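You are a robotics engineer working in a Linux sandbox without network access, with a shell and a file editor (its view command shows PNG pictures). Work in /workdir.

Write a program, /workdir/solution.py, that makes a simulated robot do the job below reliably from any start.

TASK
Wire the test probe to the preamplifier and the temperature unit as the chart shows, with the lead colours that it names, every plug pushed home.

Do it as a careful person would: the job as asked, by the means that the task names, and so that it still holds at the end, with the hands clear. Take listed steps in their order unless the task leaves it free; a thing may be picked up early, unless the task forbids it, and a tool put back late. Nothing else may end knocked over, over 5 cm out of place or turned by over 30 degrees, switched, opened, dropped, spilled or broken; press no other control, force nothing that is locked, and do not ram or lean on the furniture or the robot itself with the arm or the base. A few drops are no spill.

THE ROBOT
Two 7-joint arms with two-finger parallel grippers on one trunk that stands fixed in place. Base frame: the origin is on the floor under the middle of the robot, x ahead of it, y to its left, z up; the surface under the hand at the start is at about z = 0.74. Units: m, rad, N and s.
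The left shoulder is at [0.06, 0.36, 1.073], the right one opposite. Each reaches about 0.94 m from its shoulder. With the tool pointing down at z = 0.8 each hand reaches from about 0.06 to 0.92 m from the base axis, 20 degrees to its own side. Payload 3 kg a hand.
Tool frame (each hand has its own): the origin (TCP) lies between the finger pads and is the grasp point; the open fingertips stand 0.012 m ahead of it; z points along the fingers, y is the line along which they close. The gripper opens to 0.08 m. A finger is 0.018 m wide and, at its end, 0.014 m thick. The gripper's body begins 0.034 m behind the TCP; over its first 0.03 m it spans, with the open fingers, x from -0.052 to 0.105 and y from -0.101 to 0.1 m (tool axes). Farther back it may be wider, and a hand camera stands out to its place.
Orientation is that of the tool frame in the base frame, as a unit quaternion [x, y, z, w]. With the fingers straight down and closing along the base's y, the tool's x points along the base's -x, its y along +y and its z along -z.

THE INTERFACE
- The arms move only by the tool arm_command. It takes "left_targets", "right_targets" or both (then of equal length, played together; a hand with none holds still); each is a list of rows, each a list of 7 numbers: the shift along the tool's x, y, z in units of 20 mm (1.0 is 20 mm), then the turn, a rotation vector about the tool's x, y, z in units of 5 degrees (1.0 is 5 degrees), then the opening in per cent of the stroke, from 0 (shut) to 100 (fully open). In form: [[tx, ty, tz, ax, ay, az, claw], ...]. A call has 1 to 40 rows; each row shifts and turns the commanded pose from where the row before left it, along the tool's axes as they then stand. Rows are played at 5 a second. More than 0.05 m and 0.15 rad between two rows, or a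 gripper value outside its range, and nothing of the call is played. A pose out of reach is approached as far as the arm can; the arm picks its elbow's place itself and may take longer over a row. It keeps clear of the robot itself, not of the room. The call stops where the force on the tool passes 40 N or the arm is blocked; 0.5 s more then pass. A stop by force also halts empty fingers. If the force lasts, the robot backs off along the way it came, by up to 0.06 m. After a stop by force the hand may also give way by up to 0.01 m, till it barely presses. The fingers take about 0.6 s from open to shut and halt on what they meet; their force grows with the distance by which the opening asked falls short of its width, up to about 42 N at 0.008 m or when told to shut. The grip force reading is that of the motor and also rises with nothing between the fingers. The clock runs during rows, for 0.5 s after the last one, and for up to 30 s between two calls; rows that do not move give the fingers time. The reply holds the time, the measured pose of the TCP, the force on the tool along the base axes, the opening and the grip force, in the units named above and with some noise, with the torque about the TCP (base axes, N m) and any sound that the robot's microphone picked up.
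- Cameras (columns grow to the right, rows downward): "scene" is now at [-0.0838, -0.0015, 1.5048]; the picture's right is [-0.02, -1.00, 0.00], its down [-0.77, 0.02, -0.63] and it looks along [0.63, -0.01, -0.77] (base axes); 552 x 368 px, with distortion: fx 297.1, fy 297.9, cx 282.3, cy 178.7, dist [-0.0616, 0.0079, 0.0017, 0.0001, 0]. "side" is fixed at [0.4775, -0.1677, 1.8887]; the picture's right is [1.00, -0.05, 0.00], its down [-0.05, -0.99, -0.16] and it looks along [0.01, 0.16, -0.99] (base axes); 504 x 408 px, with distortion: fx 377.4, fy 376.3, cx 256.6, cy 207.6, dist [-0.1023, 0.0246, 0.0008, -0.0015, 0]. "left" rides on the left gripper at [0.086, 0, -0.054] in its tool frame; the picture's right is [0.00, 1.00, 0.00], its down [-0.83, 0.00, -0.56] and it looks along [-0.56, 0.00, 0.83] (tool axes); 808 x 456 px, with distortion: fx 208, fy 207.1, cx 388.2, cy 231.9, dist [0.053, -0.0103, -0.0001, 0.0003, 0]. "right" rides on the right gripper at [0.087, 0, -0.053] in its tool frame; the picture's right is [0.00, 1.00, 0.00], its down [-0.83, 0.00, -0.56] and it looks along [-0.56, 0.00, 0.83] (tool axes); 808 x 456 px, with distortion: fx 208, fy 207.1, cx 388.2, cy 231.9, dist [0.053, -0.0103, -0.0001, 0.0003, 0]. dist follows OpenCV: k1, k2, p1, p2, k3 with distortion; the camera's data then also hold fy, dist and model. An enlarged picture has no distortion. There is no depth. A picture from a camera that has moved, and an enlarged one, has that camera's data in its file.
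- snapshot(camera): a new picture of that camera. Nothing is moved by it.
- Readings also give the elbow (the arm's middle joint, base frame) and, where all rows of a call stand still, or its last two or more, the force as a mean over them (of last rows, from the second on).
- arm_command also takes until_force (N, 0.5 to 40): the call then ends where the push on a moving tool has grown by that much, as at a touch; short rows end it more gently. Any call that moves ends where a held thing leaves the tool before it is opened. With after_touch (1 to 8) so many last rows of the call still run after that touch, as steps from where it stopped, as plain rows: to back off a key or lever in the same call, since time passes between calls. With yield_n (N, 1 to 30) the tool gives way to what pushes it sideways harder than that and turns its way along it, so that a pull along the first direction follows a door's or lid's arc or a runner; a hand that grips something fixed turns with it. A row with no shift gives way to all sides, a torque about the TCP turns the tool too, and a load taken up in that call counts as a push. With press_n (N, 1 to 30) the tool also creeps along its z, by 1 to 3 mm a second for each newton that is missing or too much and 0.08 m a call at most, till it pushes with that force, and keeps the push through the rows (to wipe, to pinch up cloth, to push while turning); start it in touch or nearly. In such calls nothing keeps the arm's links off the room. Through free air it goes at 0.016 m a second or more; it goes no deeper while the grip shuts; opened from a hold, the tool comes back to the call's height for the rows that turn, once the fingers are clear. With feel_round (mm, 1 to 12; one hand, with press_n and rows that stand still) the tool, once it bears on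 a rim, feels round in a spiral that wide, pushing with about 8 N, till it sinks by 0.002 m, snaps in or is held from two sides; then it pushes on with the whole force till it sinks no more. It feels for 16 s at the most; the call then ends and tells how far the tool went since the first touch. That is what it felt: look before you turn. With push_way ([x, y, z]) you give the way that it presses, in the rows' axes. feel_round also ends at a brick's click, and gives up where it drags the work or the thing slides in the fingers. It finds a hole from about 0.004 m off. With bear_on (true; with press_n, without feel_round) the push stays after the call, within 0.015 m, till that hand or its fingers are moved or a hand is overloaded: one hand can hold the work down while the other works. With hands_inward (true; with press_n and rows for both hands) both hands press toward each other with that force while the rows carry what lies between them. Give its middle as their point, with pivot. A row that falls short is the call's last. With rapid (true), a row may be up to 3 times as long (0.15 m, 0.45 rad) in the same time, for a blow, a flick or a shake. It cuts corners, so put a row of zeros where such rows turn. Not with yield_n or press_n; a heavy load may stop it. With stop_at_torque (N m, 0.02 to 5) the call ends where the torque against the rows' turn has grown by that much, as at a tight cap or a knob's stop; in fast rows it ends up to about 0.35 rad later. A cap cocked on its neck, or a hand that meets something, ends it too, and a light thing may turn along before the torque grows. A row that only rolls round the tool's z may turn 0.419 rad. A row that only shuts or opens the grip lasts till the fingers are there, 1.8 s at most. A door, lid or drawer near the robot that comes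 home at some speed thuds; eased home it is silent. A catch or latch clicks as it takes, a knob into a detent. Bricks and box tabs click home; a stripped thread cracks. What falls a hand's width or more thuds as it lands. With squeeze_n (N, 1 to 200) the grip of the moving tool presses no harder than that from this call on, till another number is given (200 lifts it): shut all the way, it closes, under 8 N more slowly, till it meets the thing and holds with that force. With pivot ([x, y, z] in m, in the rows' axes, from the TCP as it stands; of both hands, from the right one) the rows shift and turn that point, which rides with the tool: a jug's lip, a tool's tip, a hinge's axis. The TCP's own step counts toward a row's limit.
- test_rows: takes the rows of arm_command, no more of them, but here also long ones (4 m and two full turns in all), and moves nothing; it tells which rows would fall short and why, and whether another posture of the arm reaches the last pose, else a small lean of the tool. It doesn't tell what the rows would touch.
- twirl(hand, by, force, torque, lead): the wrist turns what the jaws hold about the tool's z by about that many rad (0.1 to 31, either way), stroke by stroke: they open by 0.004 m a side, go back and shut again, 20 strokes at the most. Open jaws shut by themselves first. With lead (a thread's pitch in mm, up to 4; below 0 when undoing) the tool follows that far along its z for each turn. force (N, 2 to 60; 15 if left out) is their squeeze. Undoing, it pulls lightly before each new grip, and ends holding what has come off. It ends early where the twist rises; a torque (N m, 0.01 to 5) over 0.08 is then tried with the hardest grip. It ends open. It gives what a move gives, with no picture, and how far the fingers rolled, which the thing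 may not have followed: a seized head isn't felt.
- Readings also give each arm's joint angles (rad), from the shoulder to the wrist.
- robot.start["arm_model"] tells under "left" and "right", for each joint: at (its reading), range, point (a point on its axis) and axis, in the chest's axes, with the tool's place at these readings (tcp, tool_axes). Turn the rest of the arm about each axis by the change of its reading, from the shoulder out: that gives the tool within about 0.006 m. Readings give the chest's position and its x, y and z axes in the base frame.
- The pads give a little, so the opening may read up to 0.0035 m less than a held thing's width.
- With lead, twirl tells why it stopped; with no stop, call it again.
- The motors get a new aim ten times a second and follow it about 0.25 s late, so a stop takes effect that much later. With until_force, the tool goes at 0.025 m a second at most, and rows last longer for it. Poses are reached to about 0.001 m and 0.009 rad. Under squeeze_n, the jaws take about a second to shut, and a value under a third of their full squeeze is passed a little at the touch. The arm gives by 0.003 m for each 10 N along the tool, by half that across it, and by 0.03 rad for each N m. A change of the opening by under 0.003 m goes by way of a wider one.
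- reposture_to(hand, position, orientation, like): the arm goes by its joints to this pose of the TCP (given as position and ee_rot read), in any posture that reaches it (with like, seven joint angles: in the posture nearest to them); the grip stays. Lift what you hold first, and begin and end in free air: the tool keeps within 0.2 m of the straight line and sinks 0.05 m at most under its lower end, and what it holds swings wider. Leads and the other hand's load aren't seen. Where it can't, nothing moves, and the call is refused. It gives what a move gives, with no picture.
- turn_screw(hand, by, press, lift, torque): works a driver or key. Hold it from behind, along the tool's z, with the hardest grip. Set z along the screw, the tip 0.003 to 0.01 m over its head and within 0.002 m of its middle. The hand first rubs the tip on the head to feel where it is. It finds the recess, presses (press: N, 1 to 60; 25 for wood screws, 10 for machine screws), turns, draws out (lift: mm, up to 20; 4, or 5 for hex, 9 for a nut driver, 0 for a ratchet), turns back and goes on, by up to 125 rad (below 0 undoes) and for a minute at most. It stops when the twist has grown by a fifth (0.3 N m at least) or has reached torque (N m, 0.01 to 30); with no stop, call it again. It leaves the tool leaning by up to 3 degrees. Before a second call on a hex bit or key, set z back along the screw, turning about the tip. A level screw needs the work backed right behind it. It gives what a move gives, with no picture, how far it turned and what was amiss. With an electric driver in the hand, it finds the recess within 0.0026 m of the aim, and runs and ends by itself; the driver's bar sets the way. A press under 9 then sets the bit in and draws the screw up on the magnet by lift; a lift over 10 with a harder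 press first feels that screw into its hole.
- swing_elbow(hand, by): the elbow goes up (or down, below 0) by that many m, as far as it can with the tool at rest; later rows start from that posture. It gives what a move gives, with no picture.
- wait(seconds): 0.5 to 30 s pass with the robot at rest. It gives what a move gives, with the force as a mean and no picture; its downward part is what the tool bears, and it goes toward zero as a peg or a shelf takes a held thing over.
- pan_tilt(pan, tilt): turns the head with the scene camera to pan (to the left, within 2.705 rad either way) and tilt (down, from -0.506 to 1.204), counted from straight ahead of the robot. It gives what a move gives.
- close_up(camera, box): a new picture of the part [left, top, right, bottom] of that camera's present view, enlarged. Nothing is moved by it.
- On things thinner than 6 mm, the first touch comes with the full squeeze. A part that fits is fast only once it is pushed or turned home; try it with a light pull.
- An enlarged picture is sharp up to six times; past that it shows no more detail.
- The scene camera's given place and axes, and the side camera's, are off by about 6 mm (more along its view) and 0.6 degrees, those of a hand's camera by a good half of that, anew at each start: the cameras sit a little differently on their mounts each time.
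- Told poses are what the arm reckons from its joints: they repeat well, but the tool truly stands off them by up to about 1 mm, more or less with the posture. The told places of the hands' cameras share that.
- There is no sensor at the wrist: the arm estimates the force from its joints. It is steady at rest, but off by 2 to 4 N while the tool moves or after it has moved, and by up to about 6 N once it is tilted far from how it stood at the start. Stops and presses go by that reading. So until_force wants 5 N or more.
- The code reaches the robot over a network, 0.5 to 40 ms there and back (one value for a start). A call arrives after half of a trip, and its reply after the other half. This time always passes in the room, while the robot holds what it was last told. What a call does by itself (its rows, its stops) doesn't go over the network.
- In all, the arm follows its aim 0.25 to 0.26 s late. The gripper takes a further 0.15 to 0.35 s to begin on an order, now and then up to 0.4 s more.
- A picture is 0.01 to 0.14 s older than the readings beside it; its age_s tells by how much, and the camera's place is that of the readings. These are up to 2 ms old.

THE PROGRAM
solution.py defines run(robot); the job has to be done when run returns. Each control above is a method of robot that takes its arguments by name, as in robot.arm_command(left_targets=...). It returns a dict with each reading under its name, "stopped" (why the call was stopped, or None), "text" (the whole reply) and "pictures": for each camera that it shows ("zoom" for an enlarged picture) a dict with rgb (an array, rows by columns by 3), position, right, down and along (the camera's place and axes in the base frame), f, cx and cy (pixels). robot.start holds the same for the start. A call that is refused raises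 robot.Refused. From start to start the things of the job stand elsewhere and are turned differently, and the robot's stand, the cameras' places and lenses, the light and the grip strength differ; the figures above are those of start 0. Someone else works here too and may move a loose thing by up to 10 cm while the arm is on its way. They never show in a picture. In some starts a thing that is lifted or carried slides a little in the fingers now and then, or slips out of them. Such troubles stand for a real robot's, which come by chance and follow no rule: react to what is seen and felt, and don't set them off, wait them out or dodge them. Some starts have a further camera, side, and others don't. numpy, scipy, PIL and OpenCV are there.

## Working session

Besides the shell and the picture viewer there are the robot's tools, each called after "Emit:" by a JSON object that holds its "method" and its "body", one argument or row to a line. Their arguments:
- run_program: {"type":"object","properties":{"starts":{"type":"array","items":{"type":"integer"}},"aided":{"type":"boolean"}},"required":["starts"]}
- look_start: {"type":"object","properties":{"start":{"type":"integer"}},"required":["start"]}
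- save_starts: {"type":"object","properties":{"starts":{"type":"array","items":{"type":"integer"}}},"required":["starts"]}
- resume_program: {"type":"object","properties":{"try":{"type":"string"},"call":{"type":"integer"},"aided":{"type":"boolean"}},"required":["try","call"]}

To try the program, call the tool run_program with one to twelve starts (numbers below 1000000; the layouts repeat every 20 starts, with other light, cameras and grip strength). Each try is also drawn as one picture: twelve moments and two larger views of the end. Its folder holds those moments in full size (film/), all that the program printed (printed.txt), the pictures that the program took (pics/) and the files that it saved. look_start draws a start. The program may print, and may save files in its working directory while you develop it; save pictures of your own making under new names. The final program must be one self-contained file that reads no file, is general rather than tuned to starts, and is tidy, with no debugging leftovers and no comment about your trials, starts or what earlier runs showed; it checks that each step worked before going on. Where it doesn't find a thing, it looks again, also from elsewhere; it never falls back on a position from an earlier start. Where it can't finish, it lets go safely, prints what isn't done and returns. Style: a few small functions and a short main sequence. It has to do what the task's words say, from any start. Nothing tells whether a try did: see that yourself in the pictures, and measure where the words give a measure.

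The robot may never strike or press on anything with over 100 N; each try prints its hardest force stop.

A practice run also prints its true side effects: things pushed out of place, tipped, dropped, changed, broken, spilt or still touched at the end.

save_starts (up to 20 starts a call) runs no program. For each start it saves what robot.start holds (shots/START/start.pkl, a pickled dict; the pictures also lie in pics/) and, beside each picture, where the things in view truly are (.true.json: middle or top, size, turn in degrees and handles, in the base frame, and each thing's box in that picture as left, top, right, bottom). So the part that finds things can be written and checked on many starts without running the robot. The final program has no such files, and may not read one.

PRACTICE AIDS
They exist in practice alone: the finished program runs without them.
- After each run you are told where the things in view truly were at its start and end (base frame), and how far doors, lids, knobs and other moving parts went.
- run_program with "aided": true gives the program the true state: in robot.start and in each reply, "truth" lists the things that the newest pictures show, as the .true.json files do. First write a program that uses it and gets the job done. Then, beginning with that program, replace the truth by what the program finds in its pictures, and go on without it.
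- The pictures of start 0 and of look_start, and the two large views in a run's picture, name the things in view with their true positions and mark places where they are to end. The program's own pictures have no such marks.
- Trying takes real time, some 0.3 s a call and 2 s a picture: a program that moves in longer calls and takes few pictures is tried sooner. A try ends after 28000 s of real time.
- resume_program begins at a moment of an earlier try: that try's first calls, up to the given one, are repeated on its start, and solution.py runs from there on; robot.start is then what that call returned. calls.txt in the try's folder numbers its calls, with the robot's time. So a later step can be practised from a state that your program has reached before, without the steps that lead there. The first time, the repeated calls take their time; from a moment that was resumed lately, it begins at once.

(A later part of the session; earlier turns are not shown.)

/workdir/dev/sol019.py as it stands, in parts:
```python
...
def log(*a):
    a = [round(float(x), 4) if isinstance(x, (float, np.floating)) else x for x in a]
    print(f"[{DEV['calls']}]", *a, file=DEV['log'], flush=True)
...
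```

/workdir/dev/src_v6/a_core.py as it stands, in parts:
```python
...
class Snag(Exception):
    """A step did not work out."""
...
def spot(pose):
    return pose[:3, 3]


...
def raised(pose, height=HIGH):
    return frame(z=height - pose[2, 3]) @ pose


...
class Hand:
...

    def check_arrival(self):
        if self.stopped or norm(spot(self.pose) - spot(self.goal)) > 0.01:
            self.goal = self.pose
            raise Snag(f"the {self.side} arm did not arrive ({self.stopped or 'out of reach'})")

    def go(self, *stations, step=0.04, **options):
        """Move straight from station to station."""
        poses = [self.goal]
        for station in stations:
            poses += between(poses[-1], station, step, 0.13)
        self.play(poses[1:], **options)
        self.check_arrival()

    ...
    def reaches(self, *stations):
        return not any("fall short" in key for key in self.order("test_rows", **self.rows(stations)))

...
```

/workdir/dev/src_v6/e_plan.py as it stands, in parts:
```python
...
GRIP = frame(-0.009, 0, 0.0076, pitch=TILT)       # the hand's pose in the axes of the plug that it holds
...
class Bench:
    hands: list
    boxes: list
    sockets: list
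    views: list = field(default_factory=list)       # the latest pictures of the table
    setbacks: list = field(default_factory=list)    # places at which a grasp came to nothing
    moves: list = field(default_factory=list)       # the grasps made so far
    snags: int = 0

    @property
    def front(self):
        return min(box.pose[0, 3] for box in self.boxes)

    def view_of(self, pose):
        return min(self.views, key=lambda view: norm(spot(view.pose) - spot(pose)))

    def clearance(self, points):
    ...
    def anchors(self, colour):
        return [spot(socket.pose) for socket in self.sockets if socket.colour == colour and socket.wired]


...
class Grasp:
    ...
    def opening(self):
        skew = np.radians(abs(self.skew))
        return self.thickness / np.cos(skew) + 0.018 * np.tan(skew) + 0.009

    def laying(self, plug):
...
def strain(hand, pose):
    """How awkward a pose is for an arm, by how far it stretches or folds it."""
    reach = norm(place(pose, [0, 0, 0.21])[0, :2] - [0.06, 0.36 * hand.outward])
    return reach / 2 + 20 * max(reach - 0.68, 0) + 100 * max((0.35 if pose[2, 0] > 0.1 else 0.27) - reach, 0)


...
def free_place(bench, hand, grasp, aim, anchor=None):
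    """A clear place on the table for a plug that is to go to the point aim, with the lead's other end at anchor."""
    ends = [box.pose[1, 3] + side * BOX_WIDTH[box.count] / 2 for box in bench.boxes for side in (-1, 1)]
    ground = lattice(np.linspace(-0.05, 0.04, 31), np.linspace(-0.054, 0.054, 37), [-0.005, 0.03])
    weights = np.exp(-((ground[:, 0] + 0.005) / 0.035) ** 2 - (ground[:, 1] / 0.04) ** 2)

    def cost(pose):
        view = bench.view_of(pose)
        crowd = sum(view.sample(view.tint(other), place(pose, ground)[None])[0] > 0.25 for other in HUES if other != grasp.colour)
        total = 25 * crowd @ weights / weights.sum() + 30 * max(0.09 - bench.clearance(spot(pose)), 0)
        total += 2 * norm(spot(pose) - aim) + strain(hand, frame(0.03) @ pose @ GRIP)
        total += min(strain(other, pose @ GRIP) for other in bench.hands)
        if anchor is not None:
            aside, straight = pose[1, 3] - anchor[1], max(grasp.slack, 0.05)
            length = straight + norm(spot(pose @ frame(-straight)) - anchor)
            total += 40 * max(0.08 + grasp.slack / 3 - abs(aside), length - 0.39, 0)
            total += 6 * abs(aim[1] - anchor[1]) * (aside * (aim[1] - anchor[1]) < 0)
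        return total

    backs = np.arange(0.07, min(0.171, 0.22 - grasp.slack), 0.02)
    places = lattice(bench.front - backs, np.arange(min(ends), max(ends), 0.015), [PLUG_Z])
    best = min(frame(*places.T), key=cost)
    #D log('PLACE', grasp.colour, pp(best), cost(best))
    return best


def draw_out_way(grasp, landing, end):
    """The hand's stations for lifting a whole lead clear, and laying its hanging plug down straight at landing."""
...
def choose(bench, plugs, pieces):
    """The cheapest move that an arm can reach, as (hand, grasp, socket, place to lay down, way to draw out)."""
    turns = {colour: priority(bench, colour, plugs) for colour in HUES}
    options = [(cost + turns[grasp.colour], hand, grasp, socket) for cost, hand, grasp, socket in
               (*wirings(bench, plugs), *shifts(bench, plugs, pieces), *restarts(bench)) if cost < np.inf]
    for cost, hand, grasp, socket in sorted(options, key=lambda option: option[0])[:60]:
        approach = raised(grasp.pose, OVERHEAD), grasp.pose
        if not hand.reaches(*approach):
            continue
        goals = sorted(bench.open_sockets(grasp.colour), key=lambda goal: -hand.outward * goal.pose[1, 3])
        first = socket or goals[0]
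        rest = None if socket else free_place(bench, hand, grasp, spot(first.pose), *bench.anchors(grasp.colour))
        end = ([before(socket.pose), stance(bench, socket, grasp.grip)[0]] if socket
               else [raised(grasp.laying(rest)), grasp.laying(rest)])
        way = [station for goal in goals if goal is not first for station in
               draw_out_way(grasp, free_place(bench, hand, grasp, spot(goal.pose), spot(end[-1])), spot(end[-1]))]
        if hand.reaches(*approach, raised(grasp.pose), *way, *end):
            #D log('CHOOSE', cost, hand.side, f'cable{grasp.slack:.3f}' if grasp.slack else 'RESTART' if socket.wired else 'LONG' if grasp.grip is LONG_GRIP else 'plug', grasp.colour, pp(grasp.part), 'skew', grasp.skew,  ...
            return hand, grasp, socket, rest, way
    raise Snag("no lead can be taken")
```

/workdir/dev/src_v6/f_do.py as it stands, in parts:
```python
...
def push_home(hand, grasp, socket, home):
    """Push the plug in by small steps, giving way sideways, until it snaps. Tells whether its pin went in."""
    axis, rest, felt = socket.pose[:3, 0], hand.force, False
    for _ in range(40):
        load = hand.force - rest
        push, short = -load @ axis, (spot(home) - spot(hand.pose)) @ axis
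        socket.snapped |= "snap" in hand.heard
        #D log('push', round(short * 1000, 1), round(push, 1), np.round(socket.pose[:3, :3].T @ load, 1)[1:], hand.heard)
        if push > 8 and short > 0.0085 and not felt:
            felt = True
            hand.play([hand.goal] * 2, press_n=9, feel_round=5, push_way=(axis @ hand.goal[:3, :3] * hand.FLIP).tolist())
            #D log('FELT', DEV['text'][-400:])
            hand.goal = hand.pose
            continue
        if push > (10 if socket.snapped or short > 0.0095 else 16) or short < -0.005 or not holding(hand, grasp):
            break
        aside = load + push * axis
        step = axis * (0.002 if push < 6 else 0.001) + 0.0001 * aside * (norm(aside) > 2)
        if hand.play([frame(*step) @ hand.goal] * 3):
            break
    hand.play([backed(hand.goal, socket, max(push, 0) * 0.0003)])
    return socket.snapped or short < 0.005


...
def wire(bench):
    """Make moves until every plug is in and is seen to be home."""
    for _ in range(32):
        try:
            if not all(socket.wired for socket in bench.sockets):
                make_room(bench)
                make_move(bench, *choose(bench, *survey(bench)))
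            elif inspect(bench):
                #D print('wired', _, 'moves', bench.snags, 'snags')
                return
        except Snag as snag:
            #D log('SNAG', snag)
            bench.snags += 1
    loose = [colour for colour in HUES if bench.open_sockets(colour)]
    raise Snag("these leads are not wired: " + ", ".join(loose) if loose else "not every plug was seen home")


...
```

View /workdir/v/m.jpg

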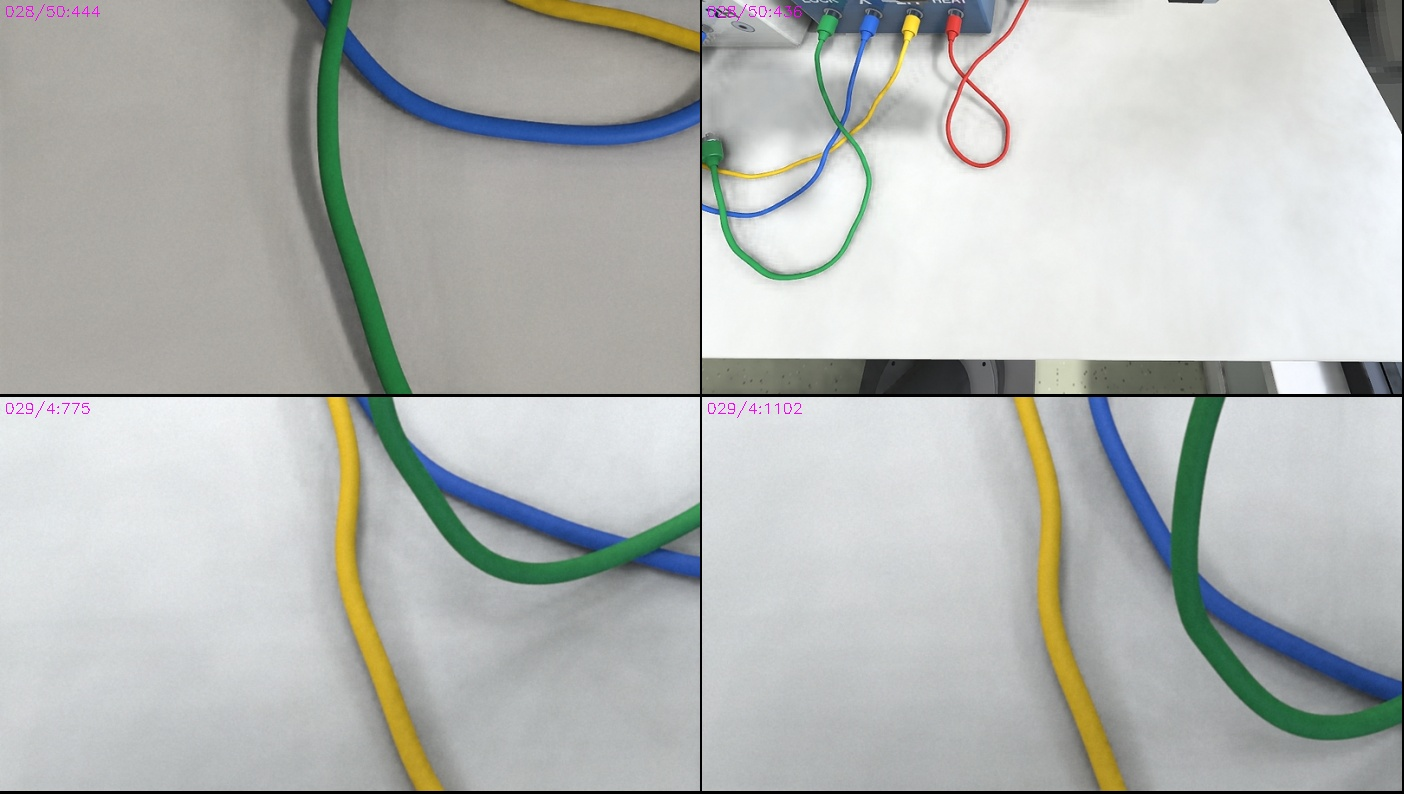

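```bash
cd /workdir && python3 - <<'EOF'
from dev.sub import sub
sub('src/a_core.py', [
(("    def check_arrival(self):", "    def go(self"), '''    def check_arrival(self):
        miss = norm(spot(self.pose) - spot(self.goal))
        if miss > 0.002:
            self.goal = self.pose
        if self.stopped or miss > 0.01:
            raise Snag(f"the {self.side} arm did not arrive ({self.stopped or 'out of reach'})")

'''),
])
sub('src/e_plan.py', [
("    moves: list = field(default_factory=list)       # the grasps made so far\n",
 "    moves: list = field(default_factory=list)       # the grasps made so far\n    landings: list = field(default_factory=list)    # where plugs were to be laid down, as (colour, place)\n"),
("        return self.thickness / np.cos(skew) + 0.018 * np.tan(skew) + 0.009\n",
 "        return self.thickness / np.cos(skew) + 0.018 * np.tan(skew) + (0.015 if self.slack else 0.009)\n"),
('''    """A clear place on the table for a plug that is to go to the point aim, with the lead's other end at anchor."""
''', '''    """A clear, untried place for a plug that is to go to the point aim, with the lead's other end at anchor."""
    tried = [point for colour, point in bench.landings if colour == grasp.colour]
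'''),
("        total += min(strain(other, pose @ GRIP) for other in bench.hands)\n",
 "        total += min(strain(other, pose @ GRIP) for other in bench.hands)\n        total += sum(np.exp(-(norm(spot(pose) - point) / 0.04) ** 2) for point in tried)\n"),
(("        way = [station for goal in goals", "            #D log('CHOOSE'"), '''        landings = [free_place(bench, hand, grasp, spot(goal.pose), spot(end[-1])) for goal in goals if goal is not first]
        way = [station for landing in landings for station in draw_out_way(grasp, landing, spot(end[-1]))]
        if hand.reaches(*approach, raised(grasp.pose), *way, *end):
            bench.landings += [(grasp.colour, spot(landing)) for landing in landings]
'''),
])
sub('src/f_do.py', [("    for _ in range(32):\n", "    for _ in range(40):\n")])
EOF
python3 dev/build.py && sed -n '/^def choose/,$p' src/e_plan.py
```

```text
1336 lines
def choose(bench, plugs, pieces):
    """The cheapest move that an arm can reach, as (hand, grasp, socket, place to lay down, way to draw out)."""
    turns = {colour: priority(bench, colour, plugs) for colour in HUES}
    options = [(cost + turns[grasp.colour], hand, grasp, socket) for cost, hand, grasp, socket in
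               (*wirings(bench, plugs), *shifts(bench, plugs, pieces), *restarts(bench)) if cost < np.inf]
    for cost, hand, grasp, socket in sorted(options, key=lambda option: option[0])[:60]:
        approach = raised(grasp.pose, OVERHEAD), grasp.pose
        if not hand.reaches(*approach):
            continue
        goals = sorted(bench.open_sockets(grasp.colour), key=lambda goal: -hand.outward * goal.pose[1, 3])
        first = socket or goals[0]
        rest = None if socket else free_place(bench, hand, grasp, spot(first.pose), *bench.anchors(grasp.colour))
        end = ([before(socket.pose), stance(bench, socket, grasp.grip)[0]] if socket
               else [raised(grasp.laying(rest)), grasp.laying(rest)])
        landings = [free_place(bench, hand, grasp, spot(goal.pose), spot(end[-1])) for goal in goals if goal is not first]
        way = [station for landing in landings for station in draw_out_way(grasp, landing, spot(end[-1]))]
        if hand.reaches(*approach, raised(grasp.pose), *way, *end):
            bench.landings += [(grasp.colour, spot(landing)) for landing in landings]
            #D log('CHOOSE', cost, hand.side, f'cable{grasp.slack:.3f}' if grasp.slack else 'RESTART' if socket.wired else 'LONG' if grasp.grip is LONG_GRIP else 'plug', grasp.colour, pp(grasp.part), 'skew', grasp.skew, 'clutter', grasp.clutter(bench.view_of(grasp.part)), socket and pp(socket.pose))
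            return hand, grasp, socket, rest, way
    raise Snag("no lead can be taken")
```

```bash
cd /workdir && python3 - <<'EOF'
from dev.sub import sub
sub('src/e_plan.py', [
('''    """A clear, untried place for a plug that is to go to the point aim, with the lead's other end at anchor."""
    tried = [point for colour, point in bench.landings if colour == grasp.colour]
''', '''    """A clear place on the table for a plug that is to go to the point aim, with the lead's other end at anchor.

    If a half-wired lead has to be laid anew, places that did not serve it before are avoided.
    """
    tried = [point for colour, point in bench.landings if colour == grasp.colour and bench.anchors(colour)]
'''),
("            bench.landings += [(grasp.colour, spot(landing)) for landing in landings]\n",
 "            bench.landings += [(grasp.colour, spot(pose)) for pose in (rest, *landings) if pose is not None]\n"),
])
EOF
python3 dev/build.py && cp -r src dev/src_v7 && python3 -c "import ast;ast.parse(open('solution.py').read())"
```

```text
1339 lines
```

Emit:
{"method": "run_program", "body": {
  "starts": [55,44,45,46,51,52,53,54,56,57,58,59]
}}

```text
start 55: the program ran to its end; ended at 1408 s after 870 calls; force stops 3, the hardest at 40 N; side effects: none; picture: runs/030_start55/film.png
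truly, at the start (base frame, m): blue lead middle [0.311, 0.163, 0.743]; blue plug middle [0.452, 0.199, 0.748], turned -102.0 degrees; blue plug middle [0.424, 0.071, 0.748], turned -102.0 degrees; red lead middle [0.366, -0.013, 0.743]; red plug middle [0.497, 0.051, 0.748], turned -91.0 degrees; red plug middle [0.495, -0.081, 0.748], turned -91.0 degrees; yellow lead middle [0.344, -0.228, 0.743]; yellow plug middle [0.468, -0.151, 0.748], turned -85.0 degrees; yellow plug middle [0.479, -0.283, 0.748], turned -85.0 degrees; green lead middle [0.318, -0.478, 0.743]; green plug middle [0.391, -0.352, 0.748], turned -57.0 degrees; green plug middle [0.463, -0.463, 0.748], turned -57.0 degrees; temperature unit middle [0.673, -0.383, 0.793], turned -126.0 degrees; preamplifier middle [0.64, 0.103, 0.793], turned -92.0 degrees; test probe middle [0.643, -0.141, 0.88], turned -86.0 degrees
truly, at the end (base frame, m): blue lead middle [0.432, -0.036, 0.762]; blue plug middle [0.556, -0.121, 0.785], turned 94.0 degrees; blue plug middle [0.549, 0.081, 0.785], turned -91.0 degrees; red lead middle [0.496, -0.235, 0.759]; red plug middle [0.629, -0.335, 0.785], turned -111.0 degrees; red plug middle [0.563, -0.222, 0.785], turned -85.0 degrees; yellow lead middle [0.45, -0.017, 0.778]; yellow plug middle [0.56, -0.171, 0.785], turned -87.0 degrees; yellow plug middle [0.55, 0.131, 0.784], turned 88.0 degrees; green lead middle [0.423, -0.024, 0.762]; green plug middle [0.547, 0.031, 0.785], turned -92.0 degrees; green plug middle [0.553, -0.072, 0.785], turned -86.0 degrees; temperature unit middle [0.7, -0.401, 0.793], turned -112.0 degrees
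wired 18 moves 6 snags

start 44: the program ran to its end; ended at 1118 s after 619 calls; force stops 0; side effects: none; picture: runs/030_start44/film.png
truly, at the start (base frame, m): blue lead middle [0.38, 0.239, 0.743]; blue plug middle [0.504, 0.314, 0.748], turned -86.0 degrees; blue plug middle [0.514, 0.183, 0.748], turned -86.0 degrees; red lead middle [0.408, -0.072, 0.743]; red plug middle [0.535, -0.001, 0.748], turned -88.0 degrees; red plug middle [0.54, -0.133, 0.748], turned -88.0 degrees; yellow lead middle [0.391, -0.161, 0.744]; yellow plug middle [0.513, -0.081, 0.748], turned -83.0 degrees; yellow plug middle [0.527, -0.212, 0.748], turned -84.0 degrees; green lead middle [0.343, -0.339, 0.743]; green plug middle [0.483, -0.302, 0.748], turned -102.0 degrees; green plug middle [0.456, -0.431, 0.748], turned -102.0 degrees; temperature unit middle [0.646, -0.33, 0.793], turned -95.0 degrees; preamplifier middle [0.646, 0.173, 0.793], turned -95.0 degrees; test probe middle [0.655, -0.085, 0.88], turned -90.0 degrees
truly, at the end (base frame, m): blue lead middle [0.444, 0.047, 0.755]; blue plug middle [0.554, 0.156, 0.784], turned -94.0 degrees; blue plug middle [0.57, -0.06, 0.785], turned -90.0 degrees; red lead middle [0.438, -0.216, 0.759]; red plug middle [0.57, -0.16, 0.785], turned -90.0 degrees; red plug middle [0.559, -0.287, 0.784], turned -95.0 degrees; yellow lead middle [0.465, 0.047, 0.762]; yellow plug middle [0.57, -0.109, 0.784], turned 89.0 degrees; yellow plug middle [0.559, 0.206, 0.785], turned -95.0 degrees; green lead middle [0.433, 0.059, 0.761]; green plug middle [0.549, 0.107, 0.786], turned -95.0 degrees; green plug middle [0.57, -0.01, 0.784], turned -89.0 degrees; temperature unit middle [0.646, -0.33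, 0.793], turned -95.0 degrees
wired 12 moves 1 snags

start 45: the program ran to its end; ended at 839 s after 508 calls; force stops 0; side effects: none; picture: runs/030_start45/film.png
truly, at the start (base frame, m): blue lead middle [0.413, 0.264, 0.743]; blue plug middle [0.505, 0.377, 0.748], turned -66.0 degrees; blue plug middle [0.558, 0.256, 0.748], turned -66.0 degrees; red lead middle [0.378, 0.07, 0.743]; red plug middle [0.469, 0.163, 0.748], turned -80.0 degrees; red plug middle [0.538, 0.036, 0.748], turned -81.0 degrees; yellow lead middle [0.389, 0.066, 0.744]; yellow plug middle [0.533, 0.082, 0.748], turned -110.0 degrees; yellow plug middle [0.489, -0.042, 0.748], turned -111.0 degrees; green lead middle [0.391, -0.22, 0.743]; green plug middle [0.523, -0.158, 0.748], turned -92.0 degrees; green plug middle [0.519, -0.29, 0.748], turned -92.0 degrees; preamplifier middle [0.691, 0.264, 0.793], turned -93.0 degrees; temperature unit middle [0.716, -0.231, 0.793], turned -104.0 degrees; wiring chart middle [0.887, 0.309, 0.903], turned -89.0 degrees; test probe middle [0.68, 0.017, 0.88], turned -88.0 degrees
truly, at the end (base frame, m): blue lead middle [0.476, 0.144, 0.758]; blue plug middle [0.599, 0.244, 0.785], turned -93.0 degrees; blue plug middle [0.593, 0.039, 0.785], turned -88.0 degrees; red lead middle [0.492, -0.127, 0.759]; red plug middle [0.597, -0.061, 0.785], turned -88.0 degrees; red plug middle [0.637, -0.175, 0.785], turned -104.0 degrees; yellow lead middle [0.494, 0.144, 0.759]; yellow plug middle [0.602, 0.294, 0.785], turned -92.0 degrees; yellow plug middle [0.595, -0.011, 0.785], turned -88.0 degrees; green lead middle [0.466, 0.139, 0.772]; green plug middle [0.591, 0.089, 0.785], turned 92.0 degrees; green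 plug middle [0.597, 0.194, 0.785], turned -93.0 degrees; preamplifier middle [0.691, 0.264, 0.793], turned -93.0 degrees
wired 8 moves 0 snags

start 46: the program ran to its end; ended at 855 s after 518 calls; force stops 0; side effects: none; picture: runs/030_start46/film.png
truly, at the start (base frame, m): blue lead middle [0.379, 0.308, 0.743]; blue plug middle [0.49, 0.402, 0.748], turned -77.0 degrees; blue plug middle [0.52, 0.274, 0.748], turned -77.0 degrees; red lead middle [0.382, 0.103, 0.743]; red plug middle [0.501, 0.187, 0.748], turned -82.0 degrees; red plug middle [0.52, 0.056, 0.748], turned -82.0 degrees; yellow lead middle [0.324, 0.011, 0.744]; yellow plug middle [0.439, 0.099, 0.748], turned -78.0 degrees; yellow plug middle [0.464, -0.029, 0.748], turned -79.0 degrees; green lead middle [0.306, -0.263, 0.743]; green plug middle [0.42, -0.174, 0.748], turned -79.0 degrees; green plug middle [0.446, -0.303, 0.748], turned -79.0 degrees; preamplifier middle [0.639, 0.277, 0.793], turned -89.0 degrees; temperature unit middle [0.698, -0.225, 0.793], turned -109.0 degrees; test probe middle [0.651, 0.013, 0.88], turned -94.0 degrees; wiring chart middle [0.844, 0.294, 0.903], turned -91.0 degrees
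truly, at the end (base frame, m): blue lead middle [0.437, 0.147, 0.759]; blue plug middle [0.55, 0.25, 0.785], turned -89.0 degrees; blue plug middle [0.568, 0.044, 0.785], turned -94.0 degrees; red lead middle [0.469, -0.109, 0.759]; red plug middle [0.561, -0.056, 0.785], turned -95.0 degrees; red plug middle [0.624, -0.162, 0.785], turned -109.0 degrees; yellow lead middle [0.451, 0.148, 0.759]; yellow plug middle [0.549, 0.3, 0.785], turned -89.0 degrees; yellow plug middle [0.564, -0.006, 0.785], turned -95.0 degrees; green lead middle [0.434, 0.146, 0.762]; green plug middle [0.55, 0.2, 0.785], turned -89.0 degrees; green plug middle [0.571, 0.093, 0.785], turned -93.0 degrees; preamplifier middle [0.64, 0.277, 0.793], turned -89.0 degrees
wired 8 moves 0 snags

start 51: the program ran to its end; ended at 1040 s after 575 calls; force stops 0; side effects: none; picture: runs/030_start51/film.png
truly, at the start (base frame, m): blue lead middle [0.478, 0.134, 0.744]; blue plug middle [0.549, 0.246, 0.748], turned -69.0 degrees; blue plug middle [0.638, 0.136, 0.748], turned -65.0 degrees; red lead middle [0.471, 0.122, 0.743]; red plug middle [0.599, 0.189, 0.748], turned -89.0 degrees; red plug middle [0.601, 0.057, 0.748], turned -89.0 degrees; yellow lead middle [0.508, -0.047, 0.743]; yellow plug middle [0.649, -0.01, 0.748], turned -102.0 degrees; yellow plug middle [0.62, -0.139, 0.748], turned -102.0 degrees; green lead middle [0.437, -0.239, 0.742]; green plug middle [0.572, -0.184, 0.748], turned -94.0 degrees; green plug middle [0.562, -0.314, 0.748], turned -94.0 degrees; temperature unit middle [0.822, -0.192, 0.793], turned -90.0 degrees; test probe middle [0.779, 0.031, 0.88], turned -90.0 degrees; preamplifier middle [0.8, 0.296, 0.793], turned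 -80.0 degrees
truly, at the end (base frame, m): blue lead middle [0.584, 0.156, 0.756]; blue plug middle [0.715, 0.257, 0.785], turned -81.0 degrees; blue plug middle [0.694, 0.057, 0.785], turned -90.0 degrees; red lead middle [0.605, -0.125, 0.773]; red plug middle [0.694, -0.044, 0.785], turned -89.0 degrees; red plug middle [0.731, -0.156, 0.785], turned 90.0 degrees; yellow lead middle [0.594, 0.148, 0.761]; yellow plug middle [0.707, 0.306, 0.785], turned -80.0 degrees; yellow plug middle [0.694, 0.006, 0.785], turned -90.0 degrees; green lead middle [0.639, 0.183, 0.785]; green plug middle [0.724, 0.207, 0.785], turned 100.0 degrees; green plug middle [0.694, 0.107, 0.785], turned -91.0 degrees
wired 11 moves 1 snags

start 52: the program ran to its end; ended at 905 s after 533 calls; force stops 0; side effects: none; picture: runs/030_start52/film.png
truly, at the start (base frame, m): blue lead middle [0.435, 0.377, 0.742]; blue plug middle [0.576, 0.411, 0.748], turned -103.0 degrees; blue plug middle [0.546, 0.284, 0.748], turned -103.0 degrees; red lead middle [0.484, 0.193, 0.743]; red plug middle [0.623, 0.237, 0.748], turned -99.0 degrees; red plug middle [0.601, 0.107, 0.748], turned -99.0 degrees; yellow lead middle [0.494, -0.062, 0.743]; yellow plug middle [0.605, 0.029, 0.748], turned -83.0 degrees; yellow plug middle [0.637, -0.1, 0.748], turned -77.0 degrees; green lead middle [0.445, -0.072, 0.743]; green plug middle [0.581, -0.028, 0.748], turned -97.0 degrees; green plug middle [0.567, -0.146, 0.748], turned -95.0 degrees; temperature unit middle [0.789, -0.161, 0.793], turned -87.0 degrees; test probe middle [0.789, 0.053, 0.88], turned -87.0 degrees
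truly, at the end (base frame, m): blue lead middle [0.585, 0.154, 0.758]; blue plug middle [0.703, 0.073, 0.785], turned 93.0 degrees; blue plug middle [0.704, 0.275, 0.785], turned -85.0 degrees; red lead middle [0.578, -0.081, 0.774]; red plug middle [0.697, -0.131, 0.785], turned 93.0 degrees; red plug middle [0.707, -0.027, 0.785], turned -87.0 degrees; yellow lead middle [0.594, 0.173, 0.763]; yellow plug middle [0.7, 0.324, 0.785], turned -85.0 degrees; yellow plug middle [0.705, 0.024, 0.785], turned -89.0 degrees; green lead middle [0.586, 0.179, 0.764]; green plug middle [0.7, 0.123, 0.785], turned -87.0 degrees; green plug middle [0.709, 0.225, 0.785], turned -85.0 degrees
wired 9 moves 0 snags

start 53: the program ran to its end; ended at 923 s after 533 calls; force stops 0; side effects: none; picture: runs/030_start53/film.png
truly, at the start (base frame, m): blue lead middle [0.433, 0.291, 0.743]; blue plug middle [0.563, 0.356, 0.748], turned -90.0 degrees; blue plug middle [0.562, 0.225, 0.748], turned -90.0 degrees; red lead middle [0.474, 0.006, 0.743]; red plug middle [0.618, 0.026, 0.748], turned -109.0 degrees; red plug middle [0.574, -0.099, 0.748], turned -109.0 degrees; yellow lead middle [0.422, -0.07, 0.744]; yellow plug middle [0.562, -0.028, 0.748], turned -98.0 degrees; yellow plug middle [0.539, -0.158, 0.748], turned -101.0 degrees; green lead middle [0.481, -0.296, 0.743]; green plug middle [0.619, -0.251, 0.748], turned -99.0 degrees; green plug middle [0.599, -0.382, 0.748], turned -99.0 degrees; preamplifier middle [0.761, 0.207, 0.793], turned -90.0 degrees; test probe middle [0.763, -0.033, 0.88], turned -87.0 degrees; temperature unit middle [0.792, -0.245, 0.793], turned -87.0 degrees
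truly, at the end (base frame, m): blue lead middle [0.554, 0.097, 0.757]; blue plug middle [0.67, 0.183, 0.785], turned -90.0 degrees; blue plug middle [0.677, -0.011, 0.785], turned -88.0 degrees; red lead middle [0.561, -0.177, 0.763]; red plug middle [0.681, -0.112, 0.785], turned -86.0 degrees; red plug middle [0.699, -0.215, 0.785], turned -87.0 degrees; yellow lead middle [0.568, 0.089, 0.76]; yellow plug middle [0.67, 0.233, 0.785], turned -90.0 degrees; yellow plug middle [0.679, -0.061, 0.785], turned -87.0 degrees; green lead middle [0.545, 0.081, 0.761]; green plug middle [0.67, 0.133, 0.786], turned -91.0 degrees; green plug middle [0.674, 0.038, 0.784], turned -88.0 degrees
wired 9 moves 1 snags

start 54: the program ran to its end; ended at 986 s after 559 calls; force stops 0; side effects: none; picture: runs/030_start54/film.png
truly, at the start (base frame, m): blue lead middle [0.372, 0.184, 0.743]; blue plug middle [0.5, 0.254, 0.748], turned -88.0 degrees; blue plug middle [0.504, 0.122, 0.748], turned -88.0 degrees; red lead middle [0.394, 0.029, 0.743]; red plug middle [0.54, 0.022, 0.748], turned -119.0 degrees; red plug middle [0.475, -0.093, 0.748], turned -119.0 degrees; yellow lead middle [0.421, -0.184, 0.743]; yellow plug middle [0.554, -0.124, 0.748], turned -93.0 degrees; yellow plug middle [0.547, -0.256, 0.748], turned -93.0 degrees; green lead middle [0.454, -0.389, 0.743]; green plug middle [0.597, -0.362, 0.748], turned -106.0 degrees; green plug middle [0.561, -0.489, 0.748], turned -106.0 degrees; temperature unit middle [0.722, -0.349, 0.793], turned -91.0 degrees; test probe middle [0.677, -0.139, 0.88], turned -90.0 degrees
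truly, at the end (base frame, m): blue lead middle [0.478, 0.0, 0.763]; blue plug middle [0.592, -0.115, 0.784], turned -90.0 degrees; blue plug middle [0.607, 0.09, 0.785], turned 94.0 degrees; red lead middle [0.489, -0.265, 0.777]; red plug middle [0.632, -0.312, 0.785], turned -91.0 degrees; red plug middle [0.592, -0.215, 0.784], turned 87.0 degrees; yellow lead middle [0.492, -0.013, 0.769]; yellow plug middle [0.592, -0.165, 0.785], turned 90.0 degrees; yellow plug middle [0.604, 0.14, 0.785], turned 94.0 degrees; green lead middle [0.475, -0.012, 0.757]; green plug middle [0.61, 0.04, 0.785], turned -87.0 degrees; green plug middle [0.591, -0.065, 0.785], turned -89.0 degrees; temperature unit middle [0.722, -0.349, 0.793], turned -91.0 degrees
wired 10 moves 1 snags

start 56: the program ran to its end; ended at 844 s after 487 calls; force stops 0; side effects: none; picture: runs/030_start56/film.png
truly, at the start (base frame, m): blue lead middle [0.508, 0.13, 0.743]; blue plug middle [0.607, 0.236, 0.748], turned -70.0 degrees; blue plug middle [0.652, 0.112, 0.748], turned -70.0 degrees; red lead middle [0.495, -0.024, 0.744]; red plug middle [0.632, 0.021, 0.748], turned -98.0 degrees; red plug middle [0.614, -0.108, 0.748], turned -101.0 degrees; yellow lead middle [0.492, -0.109, 0.743]; yellow plug middle [0.631, -0.063, 0.748], turned -99.0 degrees; yellow plug middle [0.61, -0.194, 0.748], turned -99.0 degrees; green lead middle [0.49, -0.466, 0.743]; green plug middle [0.564, -0.341, 0.748], turned -58.0 degrees; green plug middle [0.635, -0.453, 0.748], turned -58.0 degrees; preamplifier middle [0.786, 0.123, 0.793], turned -88.0 degrees; temperature unit middle [0.794, -0.354, 0.793], turned -87.0 degrees; wiring chart middle [0.998, 0.178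, 0.903], turned -90.0 degrees; test probe middle [0.797, -0.13, 0.88], turned -92.0 degrees
truly, at the end (base frame, m): blue lead middle [0.581, -0.006, 0.762]; blue plug middle [0.697, 0.095, 0.785], turned -88.0 degrees; blue plug middle [0.713, -0.103, 0.785], turned -92.0 degrees; red lead middle [0.58, -0.26, 0.759]; red plug middle [0.71, -0.203, 0.785], turned -92.0 degrees; red plug middle [0.702, -0.323, 0.785], turned -87.0 degrees; yellow lead middle [0.597, 0.0, 0.759]; yellow plug middle [0.711, -0.153, 0.784], turned -92.0 degrees; yellow plug middle [0.695, 0.145, 0.785], turned 92.0 degrees; green lead middle [0.579, -0.011, 0.76]; green plug middle [0.698, 0.045, 0.785], turned -88.0 degrees; green plug middle [0.714, -0.053, 0.785], turned -91.0 degrees
wired 8 moves 0 snags

start 57: the program ran to its end; ended at 843 s after 516 calls; force stops 0; side effects: none; picture: runs/030_start57/film.png
truly, at the start (base frame, m): blue lead middle [0.372, 0.27, 0.743]; blue plug middle [0.502, 0.335, 0.748], turned -90.0 degrees; blue plug middle [0.502, 0.204, 0.748], turned -90.0 degrees; red lead middle [0.403, -0.012, 0.743]; red plug middle [0.486, 0.111, 0.748], turned -53.0 degrees; red plug middle [0.542, 0.004, 0.748], turned -59.0 degrees; yellow lead middle [0.397, -0.071, 0.746]; yellow plug middle [0.538, -0.064, 0.748], turned -112.0 degrees; yellow plug middle [0.497, -0.178, 0.748], turned -117.0 degrees; green lead middle [0.385, -0.21, 0.743]; green plug middle [0.503, -0.13, 0.748], turned -87.0 degrees; green plug middle [0.524, -0.262, 0.748], turned -85.0 degrees; temperature unit middle [0.698, -0.257, 0.793], turned -92.0 degrees; preamplifier middle [0.691, 0.215, 0.793], turned -90.0 degrees; test probe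 middle [0.706, -0.03, 0.88], turned -92.0 degrees; wiring chart middle [0.894, 0.237, 0.903], turned -91.0 degrees
truly, at the end (base frame, m): blue lead middle [0.488, 0.094, 0.76]; blue plug middle [0.601, 0.19, 0.785], turned -90.0 degrees; blue plug middle [0.622, -0.002, 0.785], turned -93.0 degrees; red lead middle [0.488, -0.149, 0.774]; red plug middle [0.61, -0.218, 0.785], turned -93.0 degrees; red plug middle [0.618, -0.102, 0.785], turned 87.0 degrees; yellow lead middle [0.502, 0.085, 0.767]; yellow plug middle [0.62, -0.052, 0.785], turned 88.0 degrees; yellow plug middle [0.601, 0.24, 0.785], turned -89.0 degrees; green lead middle [0.487, 0.088, 0.758]; green plug middle [0.601, 0.14, 0.785], turned -90.0 degrees; green plug middle [0.624, 0.048, 0.785], turned -92.0 degrees; temperature unit middle [0.698, -0.257, 0.793], turned -92.0 degrees
wired 8 moves 0 snags

start 58: the program ran to its end; ended at 838 s after 489 calls; force stops 0; side effects: none; picture: runs/030_start58/film.png
truly, at the start (base frame, m): blue lead middle [0.358, 0.134, 0.743]; blue plug middle [0.469, 0.228, 0.748], turned -77.0 degrees; blue plug middle [0.499, 0.1, 0.748], turned -77.0 degrees; red lead middle [0.347, -0.106, 0.743]; red plug middle [0.476, -0.039, 0.748], turned -89.0 degrees; red plug middle [0.477, -0.171, 0.748], turned -89.0 degrees; yellow lead middle [0.39, -0.174, 0.744]; yellow plug middle [0.527, -0.124, 0.748], turned -98.0 degrees; yellow plug middle [0.51, -0.256, 0.748], turned -97.0 degrees; green lead middle [0.33, -0.358, 0.742]; green plug middle [0.438, -0.261, 0.748], turned -75.0 degrees; green plug middle [0.472, -0.387, 0.748], turned -75.0 degrees; temperature unit middle [0.73, -0.383, 0.793], turned -114.0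 degrees
truly, at the end (base frame, m): blue lead middle [0.484, -0.014, 0.759]; blue plug middle [0.601, 0.104, 0.785], turned -86.0 degrees; blue plug middle [0.606, -0.113, 0.785], turned -81.0 degrees; red lead middle [0.518, -0.267, 0.759]; red plug middle [0.622, -0.212, 0.785], turned -81.0 degrees; red plug middle [0.662, -0.314, 0.785], turned -113.0 degrees; yellow lead middle [0.505, -0.013, 0.758]; yellow plug middle [0.597, 0.154, 0.785], turned -85.0 degrees; yellow plug middle [0.614, -0.162, 0.785], turned -82.0 degrees; green lead middle [0.475, -0.015, 0.76]; green plug middle [0.605, 0.055, 0.785], turned -86.0 degrees; green plug middle [0.598, -0.064, 0.785], turned -81.0 degrees; temperature unit middle [0.73, -0.383, 0.793], turned -114.0 degrees
wired 8 moves 0 snags

start 59: the program ran to its end; ended at 1013 s after 572 calls; force stops 3, the hardest at 40 N; side effects: none; picture: runs/030_start59/film.png
truly, at the start (base frame, m): blue lead middle [0.398, 0.218, 0.743]; blue plug middle [0.542, 0.205, 0.748], turned -122.0 degrees; blue plug middle [0.473, 0.093, 0.748], turned -122.0 degrees; red lead middle [0.464, -0.009, 0.744]; red plug middle [0.575, 0.074, 0.748], turned -83.0 degrees; red plug middle [0.609, -0.052, 0.748], turned -81.0 degrees; yellow lead middle [0.494, -0.143, 0.745]; yellow plug middle [0.633, -0.147, 0.748], turned -121.0 degrees; yellow plug middle [0.578, -0.269, 0.748], turned -119.0 degrees; green lead middle [0.478, -0.44, 0.743]; green plug middle [0.575, -0.332, 0.748], turned -69.0 degrees; green plug middle [0.623, -0.455, 0.748], turned -69.0 degrees; preamplifier middle [0.741, 0.111, 0.793], turned -83.0 degrees; test probe middle [0.758, -0.148, 0.88], turned -94.0 degrees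; wiring chart middle [0.949, 0.14, 0.903], turned -90.0 degrees
truly, at the end (base frame, m): blue lead middle [0.565, -0.025, 0.761]; blue plug middle [0.674, -0.118, 0.785], turned -94.0 degrees; blue plug middle [0.654, 0.075, 0.785], turned -82.0 degrees; red lead middle [0.597, -0.221, 0.759]; red plug middle [0.729, -0.319, 0.785], turned 72.0 degrees; red plug middle [0.668, -0.218, 0.785], turned -93.0 degrees; yellow lead middle [0.55, -0.023, 0.759]; yellow plug middle [0.648, 0.125, 0.784], turned -84.0 degrees; yellow plug middle [0.671, -0.168, 0.785], turned -94.0 degrees; green lead middle [0.547, -0.023, 0.787]; green plug middle [0.678, -0.068, 0.785], turned -94.0 degrees; green plug middle [0.66, 0.026, 0.785], turned 96.0 degrees
wired 9 moves 0 snags
```

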